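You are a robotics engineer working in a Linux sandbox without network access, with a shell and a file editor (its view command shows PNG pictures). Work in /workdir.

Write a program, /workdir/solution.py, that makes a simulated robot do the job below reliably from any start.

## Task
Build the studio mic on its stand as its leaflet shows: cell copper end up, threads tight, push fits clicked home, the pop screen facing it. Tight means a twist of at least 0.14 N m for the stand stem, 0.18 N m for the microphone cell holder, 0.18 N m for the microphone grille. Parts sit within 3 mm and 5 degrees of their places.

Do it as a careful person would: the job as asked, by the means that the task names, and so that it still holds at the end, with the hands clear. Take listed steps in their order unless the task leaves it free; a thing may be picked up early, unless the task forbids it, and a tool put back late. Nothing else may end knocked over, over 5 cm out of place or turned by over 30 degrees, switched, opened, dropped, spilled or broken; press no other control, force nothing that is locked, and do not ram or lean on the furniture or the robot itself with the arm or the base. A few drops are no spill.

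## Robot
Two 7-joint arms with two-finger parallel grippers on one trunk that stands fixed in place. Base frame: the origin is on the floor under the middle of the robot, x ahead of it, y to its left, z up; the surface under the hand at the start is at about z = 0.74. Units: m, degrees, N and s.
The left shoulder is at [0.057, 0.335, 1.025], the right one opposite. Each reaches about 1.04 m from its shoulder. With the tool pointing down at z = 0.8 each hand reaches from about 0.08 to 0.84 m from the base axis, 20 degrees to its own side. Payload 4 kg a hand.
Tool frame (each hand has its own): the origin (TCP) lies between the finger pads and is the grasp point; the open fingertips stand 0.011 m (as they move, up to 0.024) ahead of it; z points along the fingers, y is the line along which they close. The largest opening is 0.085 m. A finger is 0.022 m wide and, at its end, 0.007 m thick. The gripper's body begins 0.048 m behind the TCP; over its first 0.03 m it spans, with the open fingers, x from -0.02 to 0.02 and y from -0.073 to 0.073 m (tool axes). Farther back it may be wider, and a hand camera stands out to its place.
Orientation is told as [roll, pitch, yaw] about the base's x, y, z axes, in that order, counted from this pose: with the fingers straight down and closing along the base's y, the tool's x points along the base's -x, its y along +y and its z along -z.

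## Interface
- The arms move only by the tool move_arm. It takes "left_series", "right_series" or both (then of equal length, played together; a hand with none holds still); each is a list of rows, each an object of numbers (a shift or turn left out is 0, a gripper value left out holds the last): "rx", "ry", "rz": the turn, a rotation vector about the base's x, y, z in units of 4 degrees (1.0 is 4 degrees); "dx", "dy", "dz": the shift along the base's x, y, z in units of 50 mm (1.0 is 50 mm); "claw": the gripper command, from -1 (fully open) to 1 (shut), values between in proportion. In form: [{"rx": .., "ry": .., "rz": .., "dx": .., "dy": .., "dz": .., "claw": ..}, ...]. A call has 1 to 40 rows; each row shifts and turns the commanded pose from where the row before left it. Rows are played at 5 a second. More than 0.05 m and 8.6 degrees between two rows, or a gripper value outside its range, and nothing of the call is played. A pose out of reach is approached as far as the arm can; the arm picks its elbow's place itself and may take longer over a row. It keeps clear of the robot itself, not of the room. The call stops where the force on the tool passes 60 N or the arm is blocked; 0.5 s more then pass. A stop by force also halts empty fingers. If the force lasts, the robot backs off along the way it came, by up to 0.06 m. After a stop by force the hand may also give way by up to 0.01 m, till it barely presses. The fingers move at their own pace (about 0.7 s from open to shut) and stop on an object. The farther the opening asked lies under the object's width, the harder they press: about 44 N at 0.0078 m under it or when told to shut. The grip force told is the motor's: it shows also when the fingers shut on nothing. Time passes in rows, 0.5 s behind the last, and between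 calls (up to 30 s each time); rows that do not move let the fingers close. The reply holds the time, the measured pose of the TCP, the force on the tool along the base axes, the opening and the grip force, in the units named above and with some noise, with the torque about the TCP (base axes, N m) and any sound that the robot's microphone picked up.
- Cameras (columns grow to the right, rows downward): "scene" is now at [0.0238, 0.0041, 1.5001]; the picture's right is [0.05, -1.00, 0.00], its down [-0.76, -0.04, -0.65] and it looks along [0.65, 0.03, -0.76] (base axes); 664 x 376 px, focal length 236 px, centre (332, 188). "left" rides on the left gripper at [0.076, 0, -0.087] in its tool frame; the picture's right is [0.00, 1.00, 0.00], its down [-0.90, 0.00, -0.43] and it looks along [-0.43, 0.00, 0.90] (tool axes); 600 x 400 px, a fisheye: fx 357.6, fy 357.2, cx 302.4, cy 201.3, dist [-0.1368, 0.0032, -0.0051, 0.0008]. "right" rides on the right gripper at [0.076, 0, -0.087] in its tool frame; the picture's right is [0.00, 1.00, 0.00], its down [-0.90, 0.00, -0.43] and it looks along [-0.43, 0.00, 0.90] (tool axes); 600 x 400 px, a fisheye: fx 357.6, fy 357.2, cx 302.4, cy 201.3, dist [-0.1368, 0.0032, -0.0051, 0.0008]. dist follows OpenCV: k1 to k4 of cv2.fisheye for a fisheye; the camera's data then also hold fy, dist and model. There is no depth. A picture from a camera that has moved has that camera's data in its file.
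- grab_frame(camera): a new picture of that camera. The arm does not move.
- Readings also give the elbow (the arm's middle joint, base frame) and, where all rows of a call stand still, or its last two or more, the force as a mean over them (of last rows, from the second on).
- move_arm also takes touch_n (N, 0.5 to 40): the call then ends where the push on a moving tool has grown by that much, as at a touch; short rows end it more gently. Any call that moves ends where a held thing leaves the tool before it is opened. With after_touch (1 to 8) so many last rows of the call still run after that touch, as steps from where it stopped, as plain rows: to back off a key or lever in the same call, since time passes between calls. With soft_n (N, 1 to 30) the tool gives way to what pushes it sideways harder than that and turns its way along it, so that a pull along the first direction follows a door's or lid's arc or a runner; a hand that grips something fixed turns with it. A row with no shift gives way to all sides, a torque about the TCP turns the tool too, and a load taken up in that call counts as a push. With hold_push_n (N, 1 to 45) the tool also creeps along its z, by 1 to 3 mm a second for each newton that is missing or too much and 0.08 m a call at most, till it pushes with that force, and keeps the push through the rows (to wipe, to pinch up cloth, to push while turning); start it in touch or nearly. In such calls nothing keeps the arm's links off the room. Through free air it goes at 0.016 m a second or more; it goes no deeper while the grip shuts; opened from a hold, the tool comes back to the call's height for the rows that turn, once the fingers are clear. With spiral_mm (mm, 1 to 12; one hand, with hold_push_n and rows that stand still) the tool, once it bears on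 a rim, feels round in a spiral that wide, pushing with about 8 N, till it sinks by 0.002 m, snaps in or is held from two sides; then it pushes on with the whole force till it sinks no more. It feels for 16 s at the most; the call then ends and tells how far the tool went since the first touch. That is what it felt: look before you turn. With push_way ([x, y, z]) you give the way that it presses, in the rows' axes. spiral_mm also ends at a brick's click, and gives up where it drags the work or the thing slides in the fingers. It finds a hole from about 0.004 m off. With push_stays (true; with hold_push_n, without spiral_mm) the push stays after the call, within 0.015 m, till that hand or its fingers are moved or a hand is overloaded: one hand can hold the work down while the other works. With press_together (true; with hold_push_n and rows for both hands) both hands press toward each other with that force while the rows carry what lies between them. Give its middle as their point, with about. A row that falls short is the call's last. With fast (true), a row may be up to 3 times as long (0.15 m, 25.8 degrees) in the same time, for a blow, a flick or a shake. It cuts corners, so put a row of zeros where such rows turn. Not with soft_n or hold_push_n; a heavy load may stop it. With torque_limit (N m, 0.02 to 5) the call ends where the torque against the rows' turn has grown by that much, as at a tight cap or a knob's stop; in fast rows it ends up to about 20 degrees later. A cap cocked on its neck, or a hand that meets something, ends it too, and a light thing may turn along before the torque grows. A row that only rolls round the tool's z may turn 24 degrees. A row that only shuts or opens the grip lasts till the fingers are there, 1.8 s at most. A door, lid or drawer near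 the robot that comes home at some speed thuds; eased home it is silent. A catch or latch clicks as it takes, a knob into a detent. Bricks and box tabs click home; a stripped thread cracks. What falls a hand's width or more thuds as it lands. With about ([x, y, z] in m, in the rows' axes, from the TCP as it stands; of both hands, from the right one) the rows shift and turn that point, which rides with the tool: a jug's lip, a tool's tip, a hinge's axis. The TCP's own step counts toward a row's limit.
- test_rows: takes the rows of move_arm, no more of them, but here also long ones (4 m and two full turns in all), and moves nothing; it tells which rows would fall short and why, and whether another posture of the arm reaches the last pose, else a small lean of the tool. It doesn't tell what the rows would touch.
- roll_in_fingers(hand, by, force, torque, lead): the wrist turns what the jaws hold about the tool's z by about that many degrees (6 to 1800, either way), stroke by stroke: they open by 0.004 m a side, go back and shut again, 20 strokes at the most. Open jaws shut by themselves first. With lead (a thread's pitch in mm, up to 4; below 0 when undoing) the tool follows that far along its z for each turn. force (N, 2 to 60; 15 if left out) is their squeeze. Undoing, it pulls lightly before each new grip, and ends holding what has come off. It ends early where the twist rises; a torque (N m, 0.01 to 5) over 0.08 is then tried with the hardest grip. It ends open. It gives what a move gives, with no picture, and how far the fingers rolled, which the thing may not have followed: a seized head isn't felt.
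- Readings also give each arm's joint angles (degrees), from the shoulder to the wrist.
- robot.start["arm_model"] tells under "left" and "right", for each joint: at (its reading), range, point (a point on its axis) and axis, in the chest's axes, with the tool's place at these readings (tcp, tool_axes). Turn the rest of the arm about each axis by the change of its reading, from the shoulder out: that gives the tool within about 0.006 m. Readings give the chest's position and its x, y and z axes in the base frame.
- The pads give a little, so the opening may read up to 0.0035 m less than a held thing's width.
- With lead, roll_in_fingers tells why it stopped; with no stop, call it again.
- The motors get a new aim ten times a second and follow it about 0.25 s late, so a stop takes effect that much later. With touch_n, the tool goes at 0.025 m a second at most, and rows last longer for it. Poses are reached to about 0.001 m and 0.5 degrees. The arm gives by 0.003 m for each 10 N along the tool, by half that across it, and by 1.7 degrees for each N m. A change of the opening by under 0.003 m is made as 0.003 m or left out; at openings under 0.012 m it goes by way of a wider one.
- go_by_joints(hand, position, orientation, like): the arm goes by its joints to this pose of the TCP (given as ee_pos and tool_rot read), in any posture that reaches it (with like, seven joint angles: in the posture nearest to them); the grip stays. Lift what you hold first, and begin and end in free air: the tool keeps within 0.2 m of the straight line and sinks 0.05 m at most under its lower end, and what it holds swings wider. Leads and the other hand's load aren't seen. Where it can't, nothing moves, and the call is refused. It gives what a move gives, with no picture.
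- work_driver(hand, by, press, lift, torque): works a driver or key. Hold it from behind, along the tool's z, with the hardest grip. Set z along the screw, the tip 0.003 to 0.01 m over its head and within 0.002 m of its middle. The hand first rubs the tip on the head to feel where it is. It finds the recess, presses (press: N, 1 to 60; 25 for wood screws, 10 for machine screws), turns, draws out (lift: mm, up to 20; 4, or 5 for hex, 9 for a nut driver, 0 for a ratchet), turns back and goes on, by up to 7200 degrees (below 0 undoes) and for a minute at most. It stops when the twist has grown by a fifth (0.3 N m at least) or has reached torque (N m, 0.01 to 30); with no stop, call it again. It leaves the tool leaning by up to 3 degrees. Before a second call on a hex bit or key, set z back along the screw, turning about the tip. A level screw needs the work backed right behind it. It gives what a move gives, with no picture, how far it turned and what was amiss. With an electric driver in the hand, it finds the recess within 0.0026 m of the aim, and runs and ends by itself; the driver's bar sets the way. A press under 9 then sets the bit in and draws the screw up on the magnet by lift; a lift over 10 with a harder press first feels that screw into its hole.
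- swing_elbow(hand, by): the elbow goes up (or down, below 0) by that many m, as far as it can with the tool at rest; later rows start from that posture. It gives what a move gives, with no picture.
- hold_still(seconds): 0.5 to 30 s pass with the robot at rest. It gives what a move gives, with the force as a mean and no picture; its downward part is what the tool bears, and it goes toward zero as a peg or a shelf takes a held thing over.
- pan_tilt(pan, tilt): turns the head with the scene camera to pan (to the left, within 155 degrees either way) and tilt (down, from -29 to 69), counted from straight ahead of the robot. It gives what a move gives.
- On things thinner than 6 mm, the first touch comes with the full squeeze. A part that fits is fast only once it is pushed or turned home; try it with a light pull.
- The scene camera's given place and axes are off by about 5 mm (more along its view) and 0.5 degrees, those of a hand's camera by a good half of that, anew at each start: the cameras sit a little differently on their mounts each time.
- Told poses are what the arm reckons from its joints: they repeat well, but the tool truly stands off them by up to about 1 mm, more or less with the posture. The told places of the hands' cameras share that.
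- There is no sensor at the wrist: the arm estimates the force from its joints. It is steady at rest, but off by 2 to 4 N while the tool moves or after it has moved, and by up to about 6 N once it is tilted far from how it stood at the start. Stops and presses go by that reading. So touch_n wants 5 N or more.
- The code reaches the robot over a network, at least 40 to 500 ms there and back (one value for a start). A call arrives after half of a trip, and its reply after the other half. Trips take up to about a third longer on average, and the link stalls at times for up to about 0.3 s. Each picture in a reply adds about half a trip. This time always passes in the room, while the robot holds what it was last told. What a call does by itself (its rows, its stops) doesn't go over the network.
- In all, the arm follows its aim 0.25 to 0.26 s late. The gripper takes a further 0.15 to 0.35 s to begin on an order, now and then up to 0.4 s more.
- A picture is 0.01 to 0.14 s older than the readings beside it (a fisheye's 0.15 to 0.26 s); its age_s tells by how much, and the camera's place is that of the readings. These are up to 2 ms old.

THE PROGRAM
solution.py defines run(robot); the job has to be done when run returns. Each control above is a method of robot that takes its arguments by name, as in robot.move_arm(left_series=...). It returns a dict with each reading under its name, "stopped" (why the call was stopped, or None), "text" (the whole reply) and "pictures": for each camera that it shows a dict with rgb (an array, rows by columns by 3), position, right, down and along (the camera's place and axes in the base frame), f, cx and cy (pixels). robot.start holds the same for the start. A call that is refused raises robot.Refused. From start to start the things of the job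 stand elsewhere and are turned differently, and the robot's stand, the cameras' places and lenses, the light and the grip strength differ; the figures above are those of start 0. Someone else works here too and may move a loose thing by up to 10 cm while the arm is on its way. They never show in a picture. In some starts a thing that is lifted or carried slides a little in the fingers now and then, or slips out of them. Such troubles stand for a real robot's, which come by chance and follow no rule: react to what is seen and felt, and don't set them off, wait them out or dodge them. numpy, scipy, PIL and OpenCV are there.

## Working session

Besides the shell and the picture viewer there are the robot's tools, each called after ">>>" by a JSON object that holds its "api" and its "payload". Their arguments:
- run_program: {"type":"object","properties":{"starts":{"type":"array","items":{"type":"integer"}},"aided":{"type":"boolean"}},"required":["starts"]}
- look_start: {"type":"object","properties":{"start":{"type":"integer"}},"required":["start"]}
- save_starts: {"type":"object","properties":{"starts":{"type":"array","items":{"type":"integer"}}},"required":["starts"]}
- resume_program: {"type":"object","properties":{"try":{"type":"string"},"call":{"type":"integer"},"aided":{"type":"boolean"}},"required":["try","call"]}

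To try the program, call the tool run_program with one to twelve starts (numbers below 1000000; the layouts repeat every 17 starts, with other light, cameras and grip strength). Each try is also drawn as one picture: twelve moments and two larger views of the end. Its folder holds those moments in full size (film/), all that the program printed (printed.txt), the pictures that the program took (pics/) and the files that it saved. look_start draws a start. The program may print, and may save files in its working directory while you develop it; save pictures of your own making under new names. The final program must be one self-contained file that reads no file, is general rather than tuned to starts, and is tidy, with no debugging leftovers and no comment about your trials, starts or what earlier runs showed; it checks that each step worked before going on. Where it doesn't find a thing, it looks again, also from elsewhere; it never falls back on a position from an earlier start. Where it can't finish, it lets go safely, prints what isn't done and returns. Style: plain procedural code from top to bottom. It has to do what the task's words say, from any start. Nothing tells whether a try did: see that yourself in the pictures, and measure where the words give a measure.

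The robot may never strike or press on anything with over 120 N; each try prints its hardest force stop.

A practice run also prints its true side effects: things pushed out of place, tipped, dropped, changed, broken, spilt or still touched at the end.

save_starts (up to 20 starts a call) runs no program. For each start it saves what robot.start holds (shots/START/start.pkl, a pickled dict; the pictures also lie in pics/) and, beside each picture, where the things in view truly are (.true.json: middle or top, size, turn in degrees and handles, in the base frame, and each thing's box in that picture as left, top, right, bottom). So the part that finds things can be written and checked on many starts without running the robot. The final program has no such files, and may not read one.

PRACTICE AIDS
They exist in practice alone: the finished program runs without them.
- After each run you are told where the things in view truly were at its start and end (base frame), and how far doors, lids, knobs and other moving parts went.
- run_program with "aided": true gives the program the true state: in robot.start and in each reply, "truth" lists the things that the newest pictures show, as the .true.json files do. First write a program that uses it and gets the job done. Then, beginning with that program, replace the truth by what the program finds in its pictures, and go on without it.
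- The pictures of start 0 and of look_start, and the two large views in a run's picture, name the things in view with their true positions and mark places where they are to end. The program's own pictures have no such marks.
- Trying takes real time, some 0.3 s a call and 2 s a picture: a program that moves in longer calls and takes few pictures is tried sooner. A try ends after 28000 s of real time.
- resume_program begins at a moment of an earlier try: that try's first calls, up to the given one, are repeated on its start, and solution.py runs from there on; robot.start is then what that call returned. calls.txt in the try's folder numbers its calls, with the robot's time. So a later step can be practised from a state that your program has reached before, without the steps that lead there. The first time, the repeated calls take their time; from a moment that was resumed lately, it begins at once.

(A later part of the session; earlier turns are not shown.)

```bash
cd /workdir; mkdir -p dev; cat > dev/lib0.py <<'E'
import numpy as np, cv2, pickle, time
from scipy.spatial.transform import Rotation as Rot
R0=np.diag([-1.,1.,-1.])
S={}
def rpy(r): return Rot.from_euler('xyz',r,degrees=True).as_matrix()@R0
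def to_rpy(R): return Rot.from_matrix(R@R0).as_euler('xyz',degrees=True)
def upd(r):
    S['r']=r; return r
def pose(h):
    r=S['r']; return np.array(r[h+'_ee_pos']),rpy(r[h+'_tool_rot'])
def rows_to(p0,R0_,p1,R1,step=0.04,ang=8.0,claw=None):
    d=np.array(p1)-p0; rv=Rot.from_matrix(R1@R0_.T).as_rotvec(degrees=True)
    n=int(max(1,np.ceil(np.linalg.norm(d)/step),np.ceil(np.linalg.norm(rv)/ang)))
    row=dict(dx=d[0]/n/.05,dy=d[1]/n/.05,dz=d[2]/n/.05,rx=rv[0]/n/4,ry=rv[1]/n/4,rz=rv[2]/n/4)
    row={k:float(v) for k,v in row.items()}
    if claw is not None: row['claw']=claw
    return [dict(row) for _ in range(n)]
def go(h,p,R=None,step=0.04,claw=None,**kw):
    p0,Rc=pose(h)
    rows=rows_to(p0,Rc,p,Rc if R is None else R,step,claw=claw)
    for i in range(0,len(rows),40):
        r=upd(S['robot'].move_arm(**{h+'_series':rows[i:i+40]},**kw))
        if r['stopped']: print('stopped',r['stopped']); break
    return r
def snap(cam,name):
    r=S['robot'].grab_frame(camera=cam)
    p=r['pictures'][cam]
    cv2.imwrite(name+'.png',p['rgb'][:,:,::-1])
    pickle.dump((p,{k:v for k,v in r.items() if k!='pictures'}),open(name+'.pkl','wb'))
    return p
def look_pose(cam,target,yaw=0):
    d=np.array(target,float)-cam; d/=np.linalg.norm(d)
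    right=np.array([-np.sin(np.radians(yaw)),np.cos(np.radians(yaw)),0]); right-=d*(right@d); right/=np.linalg.norm(right)
    down=np.cross(d,right)
    C=np.array([[0,1,0],[-.9026,0,-.4305],[-.4305,0,.9026]]).T
    R=np.array([right,down,d]).T@C.T
    return cam-R@np.array([.076,0,-.087]),R
E
cat > dev/e1.py <<'E'
def run(robot):
    S['robot']=robot; upd(robot.start)
    print(robot.start.get('truth'))
    r=go('left',[0.35,0.40,1.08])
    print(r['text']); print(r.keys(), r['pictures'].keys())
    p,R=look_pose(np.array([0.60,0.13,0.97]),[0.88,0.13,0.86])
    go('right',p,R); robot.hold_still(seconds=0.5); snap('right','leaf_all'); snap('scene','sc')
    k=0
    for z in (0.95,0.88,0.82):
      for y in (0.22,0.13,0.03):
        p,R=look_pose(np.array([0.72,y,z+0.09]),[0.88,y,z+0.0])
        go('right',p,R); robot.hold_still(seconds=0.5); snap('right','leaf_%d'%k); k+=1
E
cat dev/lib0.py dev/e1.py > solution.py
python3 - <<'E'
import json,numpy as np
c=json.load(open('/workdir/shots/0/pics/000_scene.json'))
for u,v in [(272,163),(330,163),(270,93),(394,163),(492,168)]:
    d=np.array(c['along'])+np.array(c['right'])*(u-332)/c['f']+np.array(c['down'])*(v-188)/c['f']
    print(np.array(c['position'])+d*(0.74-1.5)/d[2], np.array(c['position'])+d*(0.97-1.5)/d[2])
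E
```

```text
[0.81496945 0.32492848 0.7401    ] [0.57553659 0.22783565 0.9701    ]
[0.82886808 0.05487859 0.7401    ] [0.58522906 0.03951138 0.9701    ]
[1.4650086  0.48020126 0.7401    ] [1.02885337 0.33611798 0.9701    ]
[ 0.84420451 -0.2431075   0.7401    ] [ 0.59592419 -0.1682947   0.9701    ]
[ 0.83383907 -0.68650352  0.7401    ] [ 0.58869567 -0.47750508  0.9701    ]
```

```bash
cd /workdir; cat > dev/e1.py <<'E'
def run(robot):
    S['robot']=robot; upd(robot.start)
    r=go('left',[0.35,0.40,1.08])
    print(r['text']); print(r.keys(), r['pictures'].keys())
    p,R=look_pose(np.array([0.55,0.11,1.0]),[0.88,0.13,0.80])
    go('right',p,R); robot.hold_still(seconds=0.5); snap('right','leaf_all'); snap('scene','sc')
    k=0
    for x,z in ((0.885,0.92),(0.86,0.85),(0.835,0.78)):
      for y,yt in ((0.17,0.25),(0.13,0.13),(0.02,0.02)):
        p,R=look_pose(np.array([x-0.15,y,z+0.09]),[x,yt,z+0.0])
        go('right',p,R); robot.hold_still(seconds=0.5); snap('right','leaf_%d'%k); k+=1
E
cat dev/lib0.py dev/e1.py > solution.py
```

```text
(no output)
```

>>> {"api": "run_program", "payload": {"starts": [0], "aided": true}}

```text
start 0: the program ran to its end; ended at 35 s after 32 calls; force stops 0; side effects: none; picture: runs/002_start0/film.png
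truly, at the start (base frame, m): microphone stand base middle [0.561, 0.104, 0.755], turned -88.0 degrees; brass spacer middle [0.689, 0.064, 0.744], turned 156.0 degrees; orange rubber damper middle [0.748, 0.077, 0.744], turned -108.0 degrees; copper-topped cell middle [0.664, 0.394, 0.765], turned 29.0 degrees; red trim ring middle [0.655, 0.254, 0.744], turned 38.0 degrees; yellow foam liner middle [0.584, 0.227, 0.754], turned 160.0 degrees; stand stem middle [0.519, -0.021, 0.753], turned 119.0 degrees; microphone cell holder middle [0.861, 0.36, 0.761], turned 172.0 degrees; blue microphone sleeve middle [0.696, -0.053, 0.773], turned -95.0 degrees; microphone preamplifier middle [0.674, 0.165, 0.759], turned -3.0 degrees; microphone capsule middle [0.455, -0.078, 0.751], turned -41.0 degrees; microphone grille middle [0.614, -0.149, 0.763], turned -72.0 degrees; pop screen middle [0.776, 0.31, 0.855], turned -94.0 degrees
truly, at the end (base frame, m): microphone stand base middle [0.561, 0.104, 0.755], turned -88.0 degrees; brass spacer middle [0.689, 0.064, 0.744], turned 156.0 degrees; orange rubber damper middle [0.748, 0.077, 0.744], turned -108.0 degrees; copper-topped cell middle [0.664, 0.394, 0.765], turned 29.0 degrees; red trim ring middle [0.655, 0.254, 0.744], turned 38.0 degrees; yellow foam liner middle [0.584, 0.227, 0.754], turned 160.0 degrees; stand stem middle [0.519, -0.021, 0.753], turned 119.0 degrees; microphone cell holder middle [0.861, 0.36, 0.761], turned 172.0 degrees; blue microphone sleeve middle [0.696, -0.053, 0.773], turned -95.0 degrees; microphone preamplifier middle [0.674, 0.165, 0.759], turned -3.0 degrees; microphone capsule middle [0.455, -0.078, 0.751], turned -41.0 degrees; microphone grille middle [0.614, -0.149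, 0.763], turned -72.0 degrees; pop screen middle [0.776, 0.31, 0.855], turned -94.0 degrees; microphone leaflet middle [0.928, 0.104, 0.873], turned -89.0 degrees; peg board middle [0.774, 0.285, 0.754], turned -94.0 degrees; orange tray middle [0.727, -0.25, 0.754], turned -90.0 degrees
time_s: 1.9
left_ee_pos: [0.3498, 0.3997, 1.08]
left_tool_rot: [-0.1, 0.0, 0.1]
left_wrist_force: [0.1, -1.0, 0.2]
left_moment: [0.03, 0.09, 0.21]
left_gripper_width: 0.0853
left_grip_force: 0.1
left_joint angles: [-94.1, 15.5, -96.9, 100.3, 15.5, 81.9, 174.7]
left_elbow: [0.0402, 0.4358, 1.4319]
right_ee_pos: [0.3757, -0.0136, 1.0836]
right_tool_rot: [0.0, 0.0, 0.1]
right_wrist_force: [-0.2, -0.3, 0.0]
right_moment: [0.0, -0.04, 0.03]
right_gripper_width: 0.0853
right_grip_force: 0.1
right_joint angles: [45.2, 18.6, 0.5, 76.9, -0.2, 84.5, 135.4]
right_elbow: [0.1579, -0.239, 1.424]
left joints allow a turn about the tool's z of: [50.0, -360.0]
chest position: [-0.0001, 0.0001, 1.0249]
chest axes: [[1.0, 0.0, 0.0], [0.0, 1.0, 0.0], [0.0, 0.0, 1.0]]
head pan, tilt: [2.9, 49.3]
dict_keys(['stopped', 'text', 'time_s', 'left_ee_pos', 'left_tool_rot', 'left_wrist_force', 'left_moment', 'left_gripper_width', 'left_grip_force', 'left_joint angles', 'left_elbow', 'right_ee_pos', 'right_tool_rot', 'right_wrist_force', 'right_moment', 'right_gripper_width', 'right_grip_force', 'right_joint angles', 'right_elbow', "left joints allow a turn about the tool's z of", 'chest position', 'chest axes', 'head pan, tilt', 'truth', 'pictures']) dict_keys([])
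```

```bash
cd /workdir; ls runs/002_start0 runs/002_start0/*/ | head -80; python3 -c "
import cv2,numpy as np
d='runs/002_start0/'
ims=[cv2.imread(d+f'leaf_{i}.png')[::-1,::-1] for i in range(9)]
cv2.imwrite('v/a.png',np.vstack([np.hstack(ims[r*3:r*3+3]) for r in range(3)]))
"
```

```text
runs/002_start0:
calls.txt
film
film.png
leaf_0.pkl
leaf_0.png
leaf_1.pkl
leaf_1.png
leaf_2.pkl
leaf_2.png
leaf_3.pkl
leaf_3.png
leaf_4.pkl
leaf_4.png
leaf_5.pkl
leaf_5.png
leaf_6.pkl
leaf_6.png
leaf_7.pkl
leaf_7.png
leaf_8.pkl
leaf_8.png
leaf_all.pkl
leaf_all.png
pics
printed.txt
sc.pkl
sc.png
solution.py

runs/002_start0/film/:
00_0s.png
01_6s.png
02_6s.png
03_6s.png
04_11s.png
05_11s.png
06_19s.png
07_19s.png
08_24s.png
09_30s.png
10_30s.png
11_35s.png

runs/002_start0/pics/:
000_left.json
000_left.png
000_right.json
000_right.png
000_scene.json
000_scene.png
005_right.json
005_right.png
006_scene.json
006_scene.png
009_right.json
009_right.png
013_right.json
013_right.png
016_right.json
016_right.png
020_right.json
020_right.png
023_right.json
023_right.png
027_right.json
027_right.png
030_right.json
030_right.png
034_right.json
034_right.png
037_right.json
037_right.png
```

View /workdir/v/a.png

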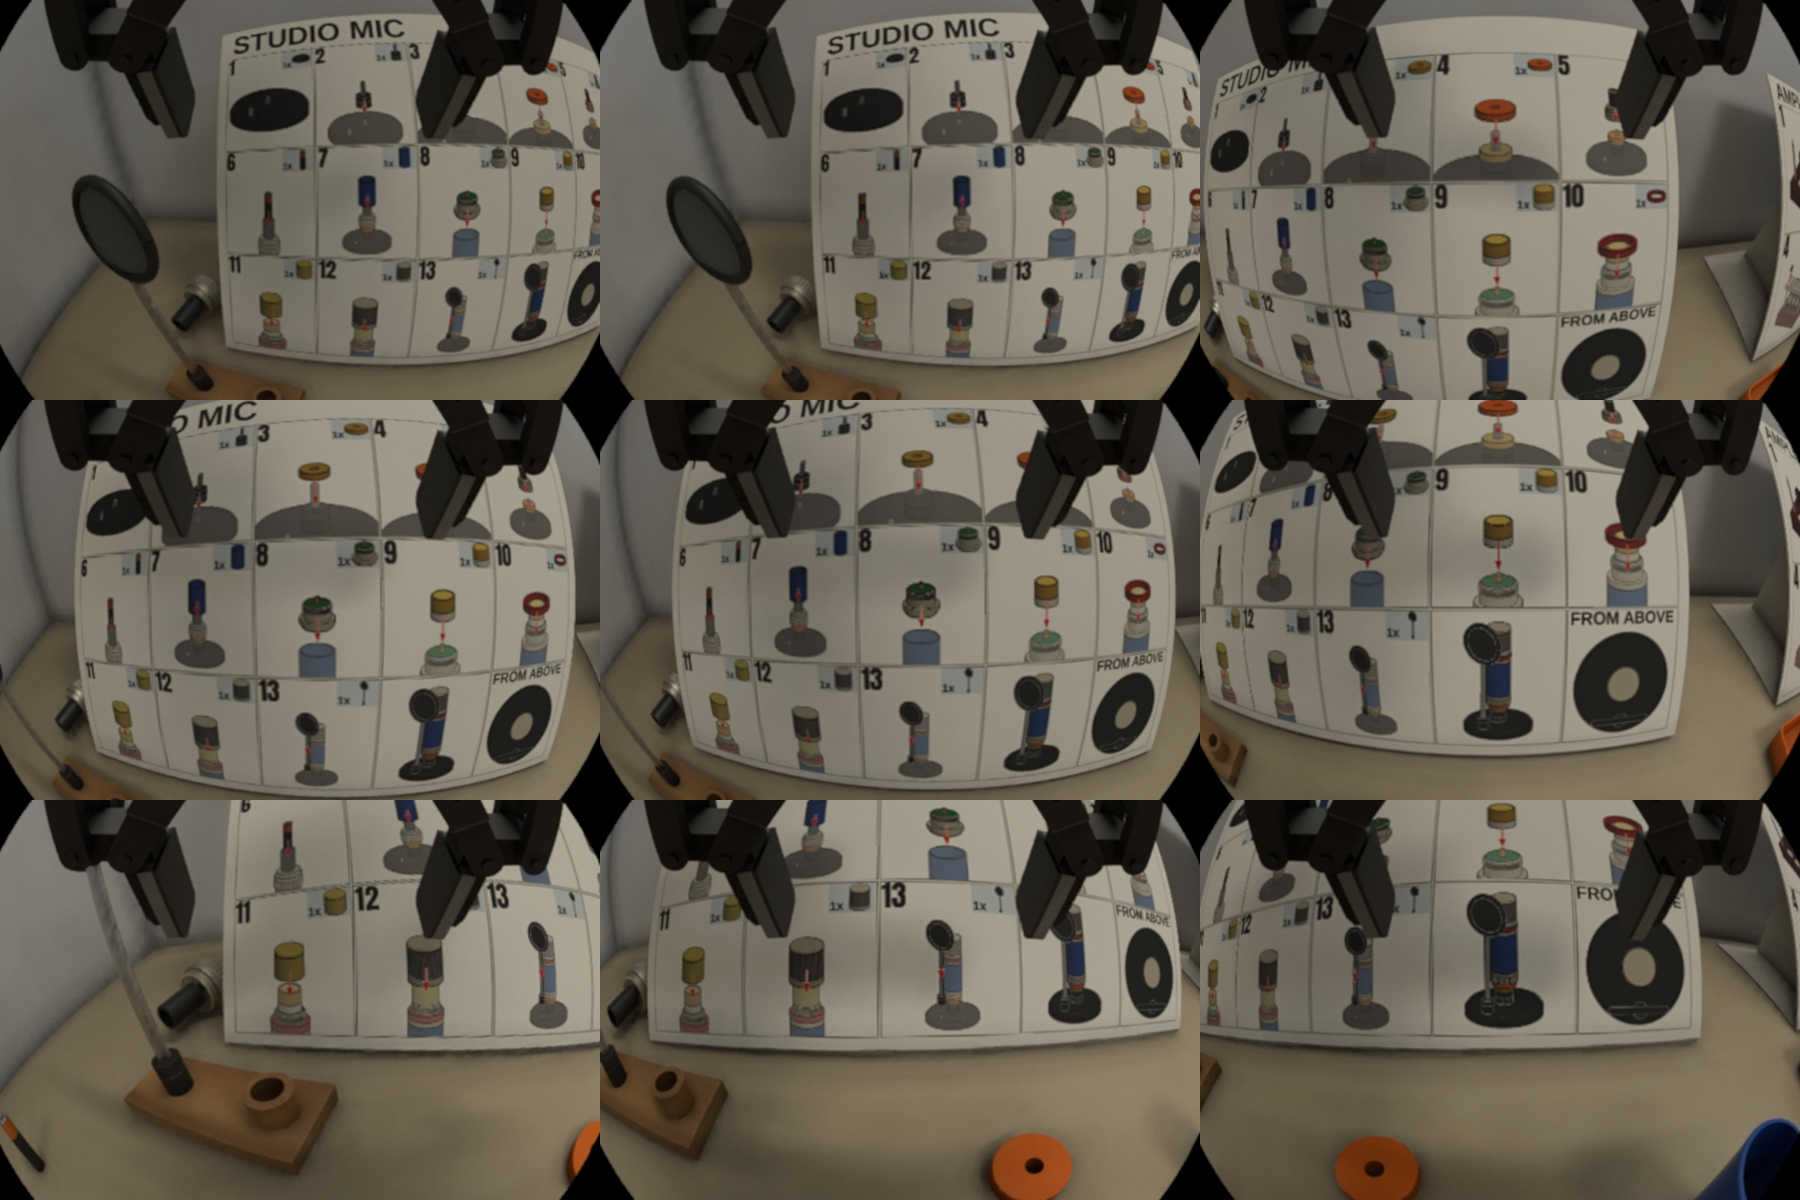

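View /workdir/runs/002_start0/film.png

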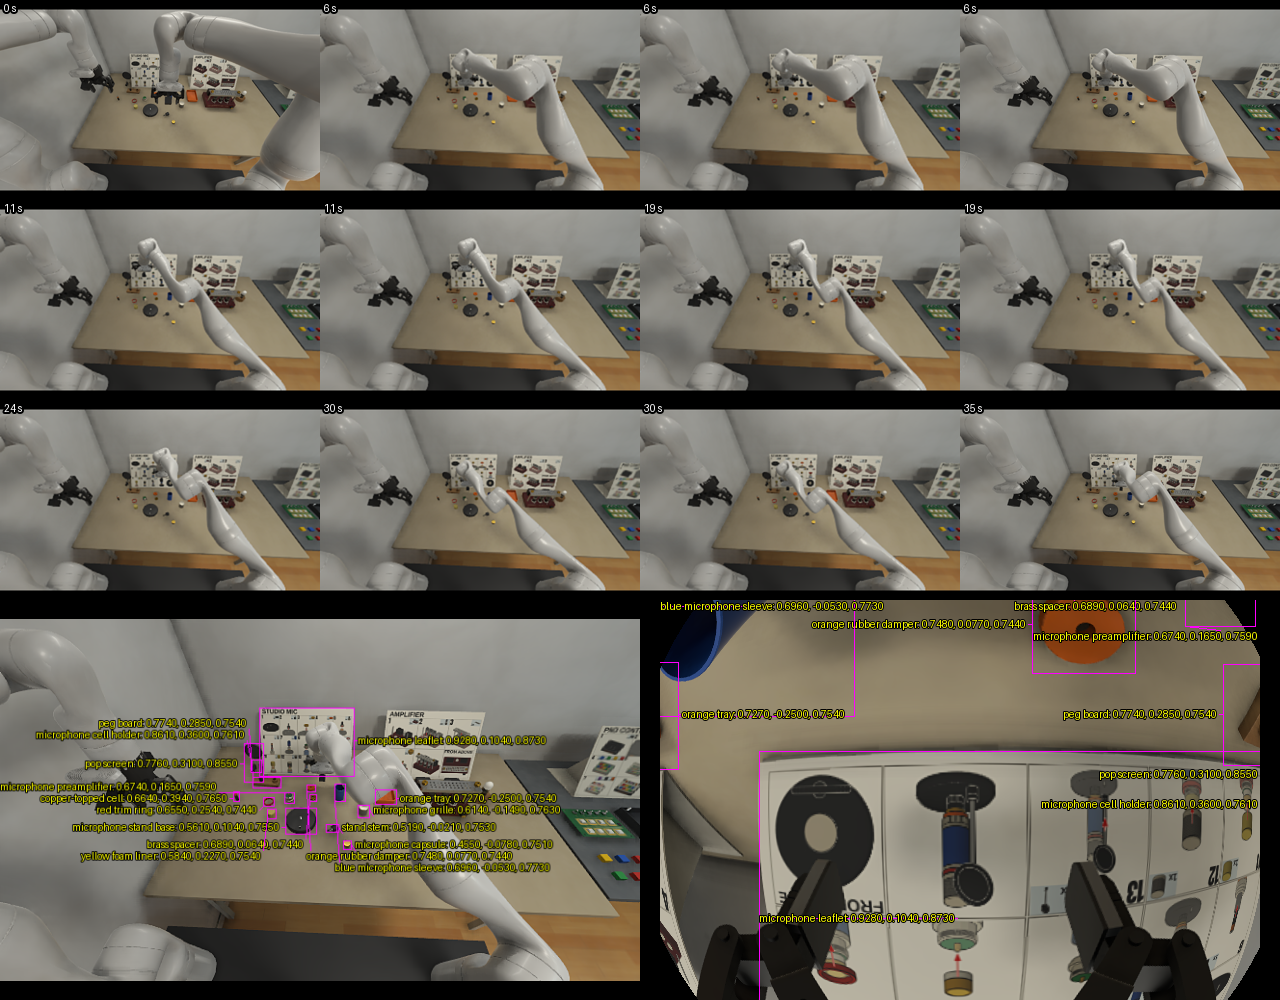

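```bash
cd /workdir; cat > dev/e2.py <<'E'
T={}
def tru(r):
    t=r.get('truth')
    if isinstance(t,dict): t=t.get('things',[])
    for x in t or []: T[x['name']]=x
def run(robot):
    S['robot']=robot; upd(robot.start); tru(robot.start)
    go('left',[0.35,0.36,1.08]); go('right',[0.35,-0.30,1.08])
    r=robot.grab_frame(camera='scene'); tru(r)
    print({k:(v['centre'],v['size']) for k,v in T.items() if 'leaf' in k or 'peg' in k})
    L=np.array(T['microphone leaflet']['centre'])
    k=0
    for dx,dz in ((0.022,0.065),(0,-0.015),(-0.022,-0.09)):
      for dy in (-0.14,-0.07,0,0.07,0.14):
        h='right' if dy<0.01 else 'left'
        if h=='left': continue
        t=L+[dx,dy,dz]
        p,R=look_pose(t+[-0.155,0,0.06],t)
        go(h,p,R); robot.hold_still(seconds=0.5); snap(h,'leaf_%d'%k); k+=1
      t=L+[dx,0.10,dz]
      p,R=look_pose(t+[-0.155,-0.04,0.06],t)
      go('right',p,R); robot.hold_still(seconds=0.5); snap('right','leaf_%d'%k); k+=1
    go('right',[0.5,-0.1,1.0],rpy([0,0,0]))
    for n in ['microphone stand base','stand stem','microphone cell holder','microphone preamplifier','microphone capsule','microphone grille','yellow foam liner','blue microphone sleeve','copper-topped cell']:
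        t=np.array(T[n]['centre'])
        for j,(yaw,el) in enumerate([(0,90),(0,40),(70,40),(-60,40)]):
            d=np.array([np.cos(np.radians(yaw))*np.cos(np.radians(el)),np.sin(np.radians(yaw))*np.cos(np.radians(el)),-np.sin(np.radians(el))])
            p,R=look_pose(t-d*(0.175 if el>80 else 0.15),t,yaw)
            go('right',p,R); robot.hold_still(seconds=0.5); snap('right',n.split()[-1]+'_%d'%j)
E
cat dev/lib0.py dev/e2.py > solution.py
```

```text
(no output)
```

>>> {"api": "run_program", "payload": {"starts": [9], "aided": true}}

```text
start 9: the program crashed; ended at 5 s after 3 calls; force stops 0; side effects: none; picture: runs/003_start9/film.png
truly, at the start (base frame, m): microphone stand base middle [0.633, -0.026, 0.755], turned -1.0 degrees; brass spacer middle [0.46, 0.22, 0.744], turned 22.0 degrees; orange rubber damper middle [0.498, -0.276, 0.744], turned -159.0 degrees; copper-topped cell middle [0.491, 0.274, 0.765], turned 49.0 degrees; red trim ring middle [0.399, 0.209, 0.744], turned 169.0 degrees; yellow foam liner middle [0.46, -0.105, 0.754], turned -75.0 degrees; stand stem middle [0.487, 0.151, 0.753], turned 92.0 degrees; microphone cell holder middle [0.513, 0.028, 0.761], turned 121.0 degrees; blue microphone sleeve middle [0.411, 0.004, 0.761], turned -97.0 degrees; microphone preamplifier middle [0.592, 0.194, 0.759], turned -7.0 degrees; microphone capsule middle [0.661, -0.262, 0.751], turned -111.0 degrees; microphone grille middle [0.681, -0.132, 0.763], turned -80.0 degrees; pop screen middle [0.707, 0.227, 0.855], turned -94.0 degrees
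truly, at the end (base frame, m): microphone stand base middle [0.633, -0.026, 0.755], turned -1.0 degrees; brass spacer middle [0.46, 0.22, 0.744], turned 22.0 degrees; orange rubber damper middle [0.498, -0.276, 0.744], turned -159.0 degrees; copper-topped cell middle [0.491, 0.274, 0.765], turned 49.0 degrees; red trim ring middle [0.399, 0.209, 0.744], turned 169.0 degrees; yellow foam liner middle [0.46, -0.105, 0.754], turned -75.0 degrees; stand stem middle [0.487, 0.151, 0.753], turned 92.0 degrees; microphone cell holder middle [0.513, 0.028, 0.761], turned 121.0 degrees; blue microphone sleeve middle [0.411, 0.004, 0.761], turned -97.0 degrees; microphone preamplifier middle [0.592, 0.194, 0.759], turned -7.0 degrees; microphone capsule middle [0.661, -0.262, 0.751], turned -111.0 degrees; microphone grille middle [0.681, -0.132, 0.763], turned -80.0 degrees; pop screen middle [0.707, 0.227, 0.855], turned -94.0 degrees; brass thumb nut middle [0.595, -0.463, 0.895], turned -90.0 degrees; valve guard middle [0.595, -0.56, 0.881], turned -90.0 degrees; valve middle [0.595, -0.51, 0.828], turned -90.0 degrees
{}
Traceback (most recent call last):
  File "solution.py", line 48, in run
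    L=np.array(T['microphone leaflet']['centre'])
               ~^^^^^^^^^^^^^^^^^^^^^^
KeyError: 'microphone leaflet'
```

```bash
cd /workdir; python3 - <<'E'
s=open('dev/e2.py').read()
a=s.index("    L=np.array(T['microphone leaflet']"); b=s.index("    go('right',[0.5,-0.1,1.0]")
leaf=s[a:b].replace("T['microphone leaflet']['centre']","[0.928,0.104,0.873]")
leaf="    if T['microphone cell holder']['centre'][0]>0.8:\n"+''.join('  '+l+'\n' for l in leaf.splitlines())+"      return\n"
open('dev/e2.py','w').write(s[:a]+leaf+s[b:])
E
cat dev/lib0.py dev/e2.py > solution.py
```

```text
(no output)
```

>>> {"api": "run_program", "payload": {"starts": [0,9], "aided": true}}

```text
start 0: the program ran to its end; ended at 43 s after 39 calls; force stops 0; side effects: none; picture: runs/004_start0/film.png
truly, at the start (base frame, m): microphone stand base middle [0.561, 0.104, 0.755], turned -88.0 degrees; brass spacer middle [0.689, 0.064, 0.744], turned 156.0 degrees; orange rubber damper middle [0.748, 0.077, 0.744], turned -108.0 degrees; copper-topped cell middle [0.664, 0.394, 0.765], turned 29.0 degrees; red trim ring middle [0.655, 0.254, 0.744], turned 38.0 degrees; yellow foam liner middle [0.584, 0.227, 0.754], turned 160.0 degrees; stand stem middle [0.519, -0.021, 0.753], turned 119.0 degrees; microphone cell holder middle [0.861, 0.36, 0.761], turned 172.0 degrees; blue microphone sleeve middle [0.696, -0.053, 0.773], turned -95.0 degrees; microphone preamplifier middle [0.674, 0.165, 0.759], turned -3.0 degrees; microphone capsule middle [0.455, -0.078, 0.751], turned -41.0 degrees; microphone grille middle [0.614, -0.149, 0.763], turned -72.0 degrees; pop screen middle [0.776, 0.31, 0.855], turned -94.0 degrees
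truly, at the end (base frame, m): microphone stand base middle [0.561, 0.104, 0.755], turned -88.0 degrees; brass spacer middle [0.689, 0.064, 0.744], turned 156.0 degrees; orange rubber damper middle [0.748, 0.077, 0.744], turned -108.0 degrees; copper-topped cell middle [0.664, 0.394, 0.765], turned 29.0 degrees; red trim ring middle [0.655, 0.254, 0.744], turned 38.0 degrees; yellow foam liner middle [0.584, 0.227, 0.754], turned 160.0 degrees; stand stem middle [0.519, -0.021, 0.753], turned 119.0 degrees; microphone cell holder middle [0.861, 0.36, 0.761], turned 172.0 degrees; blue microphone sleeve middle [0.696, -0.053, 0.773], turned -95.0 degrees; microphone preamplifier middle [0.674, 0.165, 0.759], turned -3.0 degrees; microphone capsule middle [0.455, -0.078, 0.751], turned -41.0 degrees; microphone grille middle [0.614, -0.149, 0.763], turned -72.0 degrees; pop screen middle [0.776, 0.31, 0.855], turned -94.0 degrees; microphone leaflet middle [0.93, 0.105, 0.873], turned -89.0 degrees; peg board middle [0.774, 0.285, 0.754], turned -94.0 degrees; orange tray middle [0.727, -0.25, 0.754], turned -90.0 degrees
{}

start 9: the program ran to its end; ended at 181 s after 112 calls; force stops 0; side effects: none; picture: runs/004_start9/film.png
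truly, at the start (base frame, m): microphone stand base middle [0.633, -0.026, 0.755], turned -1.0 degrees; brass spacer middle [0.46, 0.22, 0.744], turned 22.0 degrees; orange rubber damper middle [0.498, -0.276, 0.744], turned -159.0 degrees; copper-topped cell middle [0.491, 0.274, 0.765], turned 49.0 degrees; red trim ring middle [0.399, 0.209, 0.744], turned 169.0 degrees; yellow foam liner middle [0.46, -0.105, 0.754], turned -75.0 degrees; stand stem middle [0.487, 0.151, 0.753], turned 92.0 degrees; microphone cell holder middle [0.513, 0.028, 0.761], turned 121.0 degrees; blue microphone sleeve middle [0.411, 0.004, 0.761], turned -97.0 degrees; microphone preamplifier middle [0.592, 0.194, 0.759], turned -7.0 degrees; microphone capsule middle [0.661, -0.262, 0.751], turned -111.0 degrees; microphone grille middle [0.681, -0.132, 0.763], turned -80.0 degrees; pop screen middle [0.707, 0.227, 0.855], turned -94.0 degrees
truly, at the end (base frame, m): microphone stand base middle [0.633, -0.026, 0.755], turned -1.0 degrees; brass spacer middle [0.46, 0.22, 0.744], turned 22.0 degrees; orange rubber damper middle [0.498, -0.276, 0.744], turned -159.0 degrees; copper-topped cell middle [0.491, 0.274, 0.765], turned 49.0 degrees; red trim ring middle [0.399, 0.209, 0.744], turned 169.0 degrees; yellow foam liner middle [0.46, -0.105, 0.754], turned -75.0 degrees; stand stem middle [0.487, 0.151, 0.753], turned 92.0 degrees; microphone cell holder middle [0.513, 0.028, 0.761], turned 121.0 degrees; blue microphone sleeve middle [0.411, 0.004, 0.761], turned -97.0 degrees; microphone preamplifier middle [0.592, 0.194, 0.759], turned -7.0 degrees; microphone capsule middle [0.661, -0.262, 0.751], turned -111.0 degrees; microphone grille middle [0.681, -0.132, 0.763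], turned -80.0 degrees; pop screen middle [0.707, 0.227, 0.855], turned -94.0 degrees; peg board middle [0.705, 0.202, 0.754], turned -94.0 degrees; microphone leaflet middle [0.856, 0.008, 0.873], turned -89.0 degrees
{}
```

```bash
cd /workdir; python3 -c "
import cv2,numpy as np
d='runs/004_start0/'
g=lambda im:(255*(im/255.)**0.7).astype(np.uint8)
ims=[g(cv2.imread(d+f'leaf_{i}.png')[::-1,::-1][:,75:525]) for i in range(12)]
cv2.imwrite('v/a.png',np.vstack([np.hstack(ims[r*4:r*4+4][::-1]) for r in range(3)]))
d='runs/004_start9/'
N=['base','stem','holder','preamplifier','capsule','grille','liner','sleeve','cell']
def c(n,j):
    im=cv2.imread(d+f'{n}_{j}.png')[::-1,::-1]
    w=160 if n=='base' else 90
    return cv2.resize(g(im[200-w:200+w,300-w:300+w]),(400,400),interpolation=cv2.INTER_CUBIC)
cv2.imwrite('v/b.png',np.vstack([np.hstack([c(n,j) for j in range(4)]) for n in N[:4]]))
cv2.imwrite('v/c.png',cv2.resize(np.vstack([np.hstack([c(n,j) for j in range(4)]) for n in N[4:]]),None,fx=.7,fy=.7))
"
```

```text
(no output)
```

View /workdir/v/a.png

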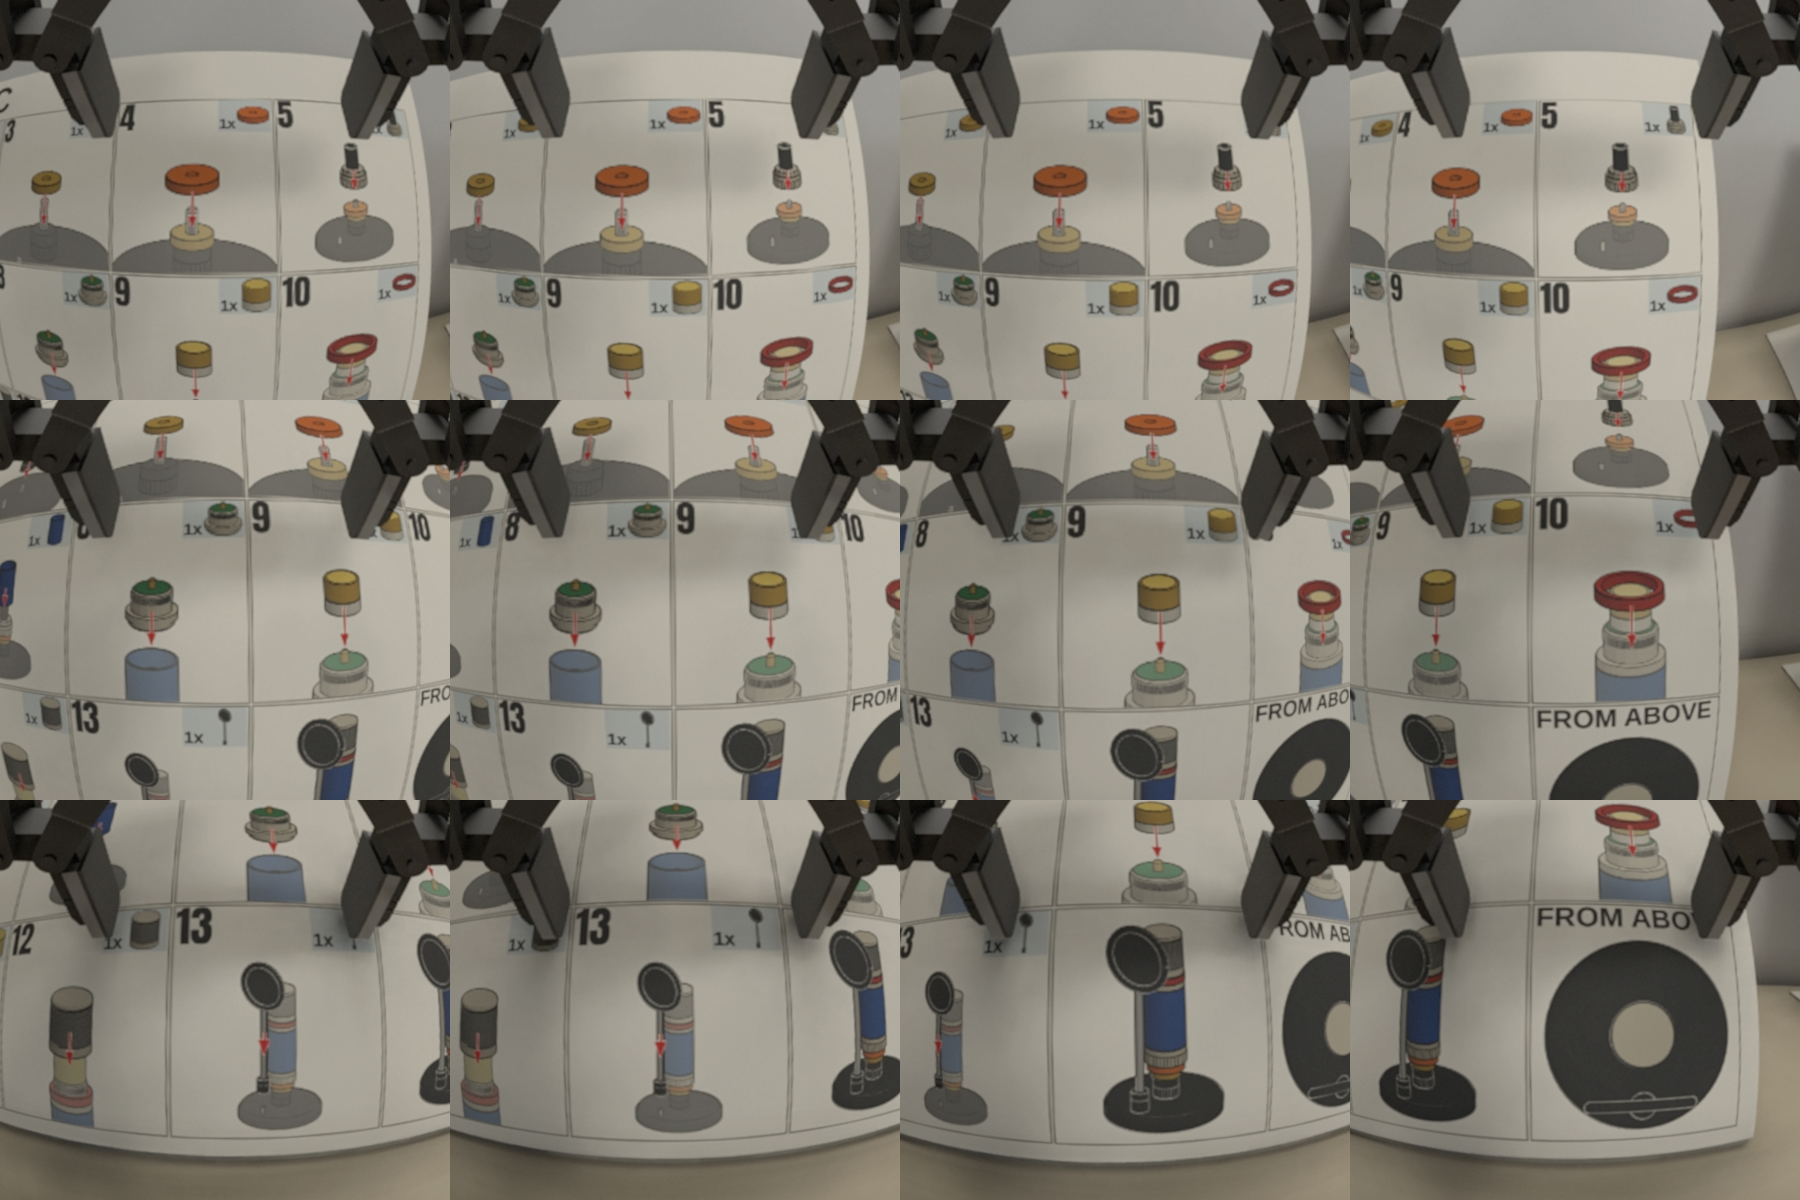

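View /workdir/v/b.png

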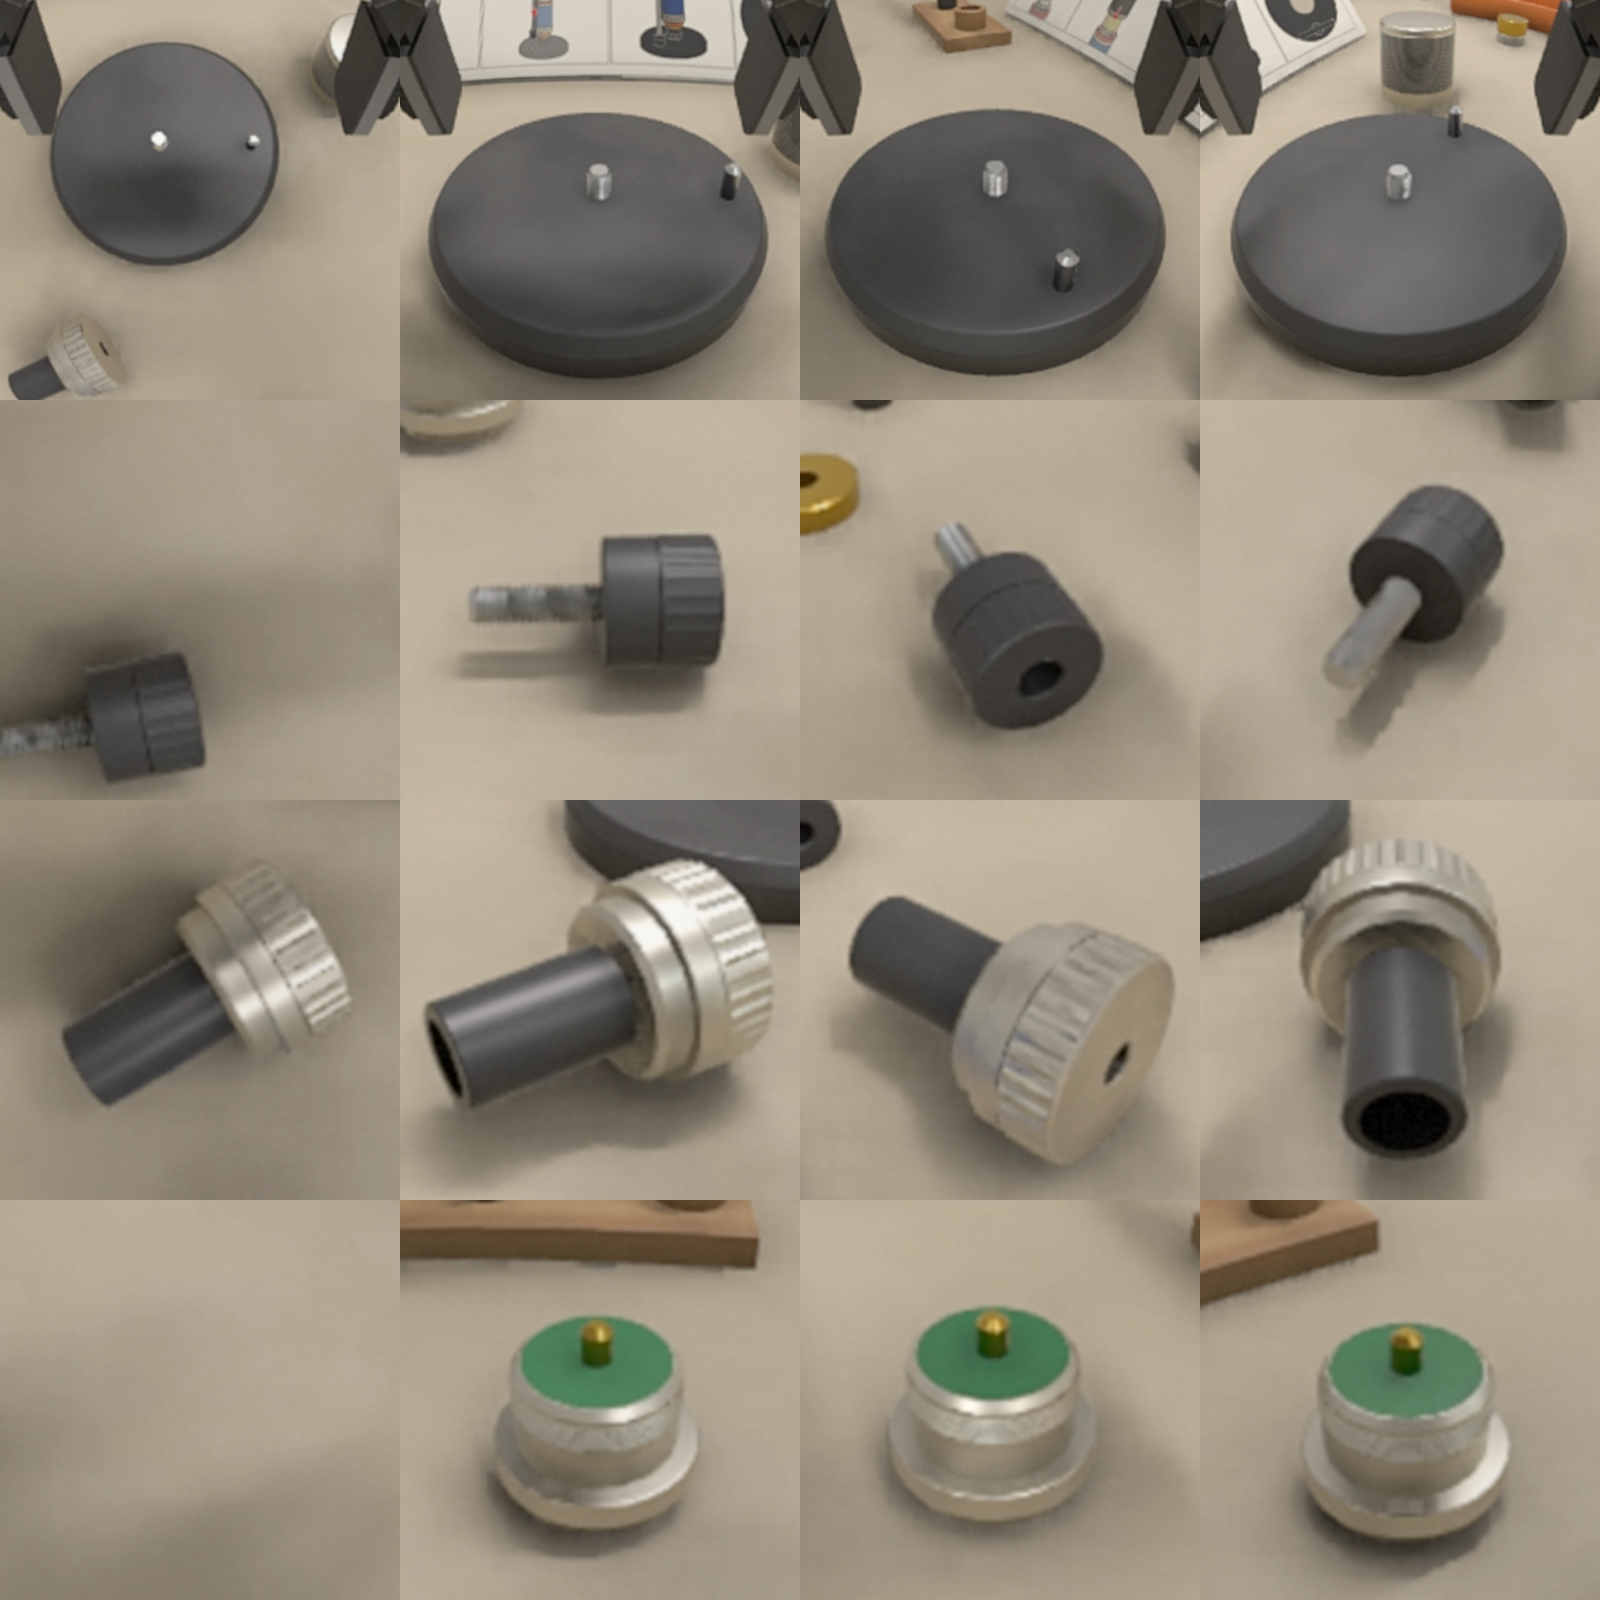

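View /workdir/v/c.png

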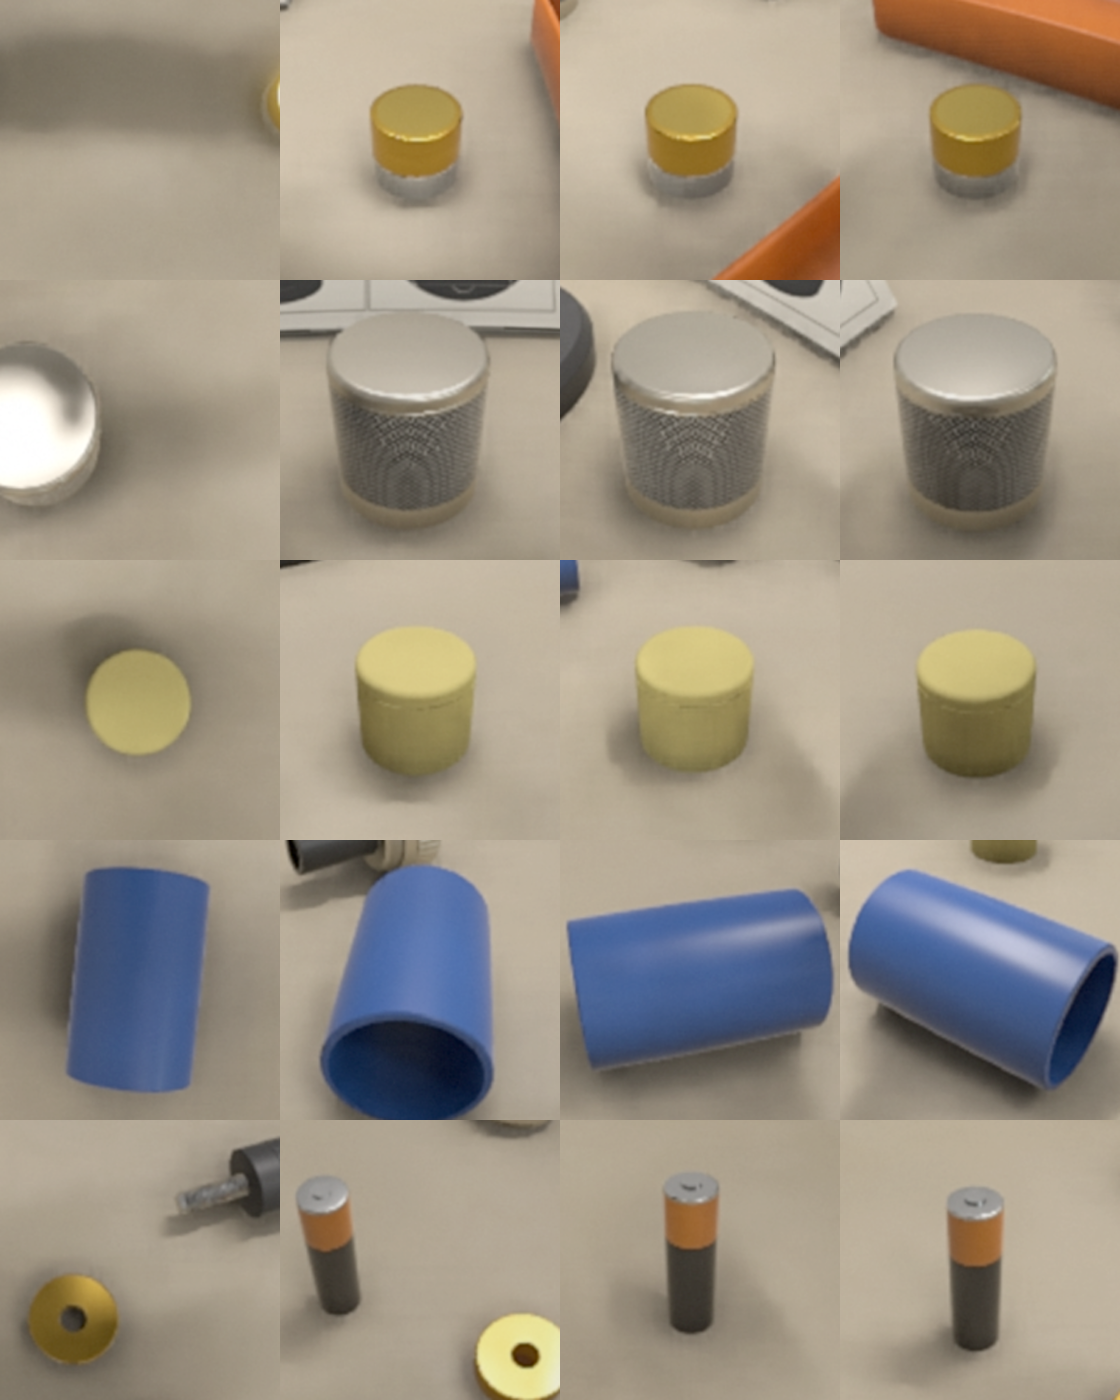

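```bash
cd /workdir; head -c 700 runs/002_start0/printed.txt; echo; head -20 runs/004_start9/calls.txt; ls -la --time-style=full-iso runs/004_start9 | head -8; ls -la --time-style=full-iso runs/
```

```text
time_s: 1.9
left_ee_pos: [0.3498, 0.3997, 1.08]
left_tool_rot: [-0.1, 0.0, 0.1]
left_wrist_force: [0.1, -1.0, 0.2]
left_moment: [0.03, 0.09, 0.21]
left_gripper_width: 0.0853
left_grip_force: 0.1
left_joint angles: [-94.1, 15.5, -96.9, 100.3, 15.5, 81.9, 174.7]
left_elbow: [0.0402, 0.4358, 1.4319]
right_ee_pos: [0.3757, -0.0136, 1.0836]
right_tool_rot: [0.0, 0.0, 0.1]
right_wrist_force: [-0.2, -0.3, 0.0]
right_moment: [0.0, -0.04, 0.03]
right_gripper_width: 0.0853
right_grip_force: 0.1
right_joint angles: [45.2, 18.6, 0.5, 76.9, -0.2, 84.5, 135.4]
right_elbow: [0.1579, -0.239, 1.424]
left joints allow a turn about the tool's z of: [50.0, -360.0]
chest position: [-0.0001, 0.0001, 1.0249]
chest
1 2.1 s move_arm
2 4.3 s move_arm
3 4.6 s grab_frame
4 7.0 s move_arm
5 9.8 s move_arm
6 11.1 s hold_still
7 11.5 s grab_frame
8 14.3 s move_arm
9 15.7 s hold_still
10 15.9 s grab_frame
11 19.4 s move_arm
12 20.8 s hold_still
13 21.1 s grab_frame
14 25.3 s move_arm
15 26.6 s hold_still
16 26.9 s grab_frame
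17 29.8 s move_arm
18 31.2 s hold_still
19 31.5 s grab_frame
20 34.3 s move_arm
total 36628
drwxr-xr-x 4 agent agent    4096 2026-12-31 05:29:26.414430122 +0000 .
drwxr-xr-x 6 agent agent    4096 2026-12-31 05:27:17.246424674 +0000 ..
-rw-r--r-- 1 agent agent  722798 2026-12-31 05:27:24.905153208 +0000 base_0.pkl
-rw-r--r-- 1 agent agent  270434 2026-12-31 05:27:24.902424997 +0000 base_0.png
-rw-r--r-- 1 agent agent  722798 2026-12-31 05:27:27.826425121 +0000 base_1.pkl
-rw-r--r-- 1 agent agent  277977 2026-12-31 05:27:27.822425120 +0000 base_1.png
-rw-r--r-- 1 agent agent  722798 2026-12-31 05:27:31.253925919 +0000 base_2.pkl
total 24
drwxr-xr-x 6 agent agent 4096 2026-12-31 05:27:17.246424674 +0000 .
drwxr-xr-x 8 agent agent 4096 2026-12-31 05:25:44.058420744 +0000 ..
drwxr-xr-x 4 agent agent 4096 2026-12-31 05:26:15.738422080 +0000 002_start0
drwxr-xr-x 4 agent agent 4096 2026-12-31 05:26:58.382423879 +0000 003_start9
drwxr-xr-x 4 agent agent 4096 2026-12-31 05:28:00.278426489 +0000 004_start0
drwxr-xr-x 4 agent agent 4096 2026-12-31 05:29:26.414430122 +0000 004_start9
```

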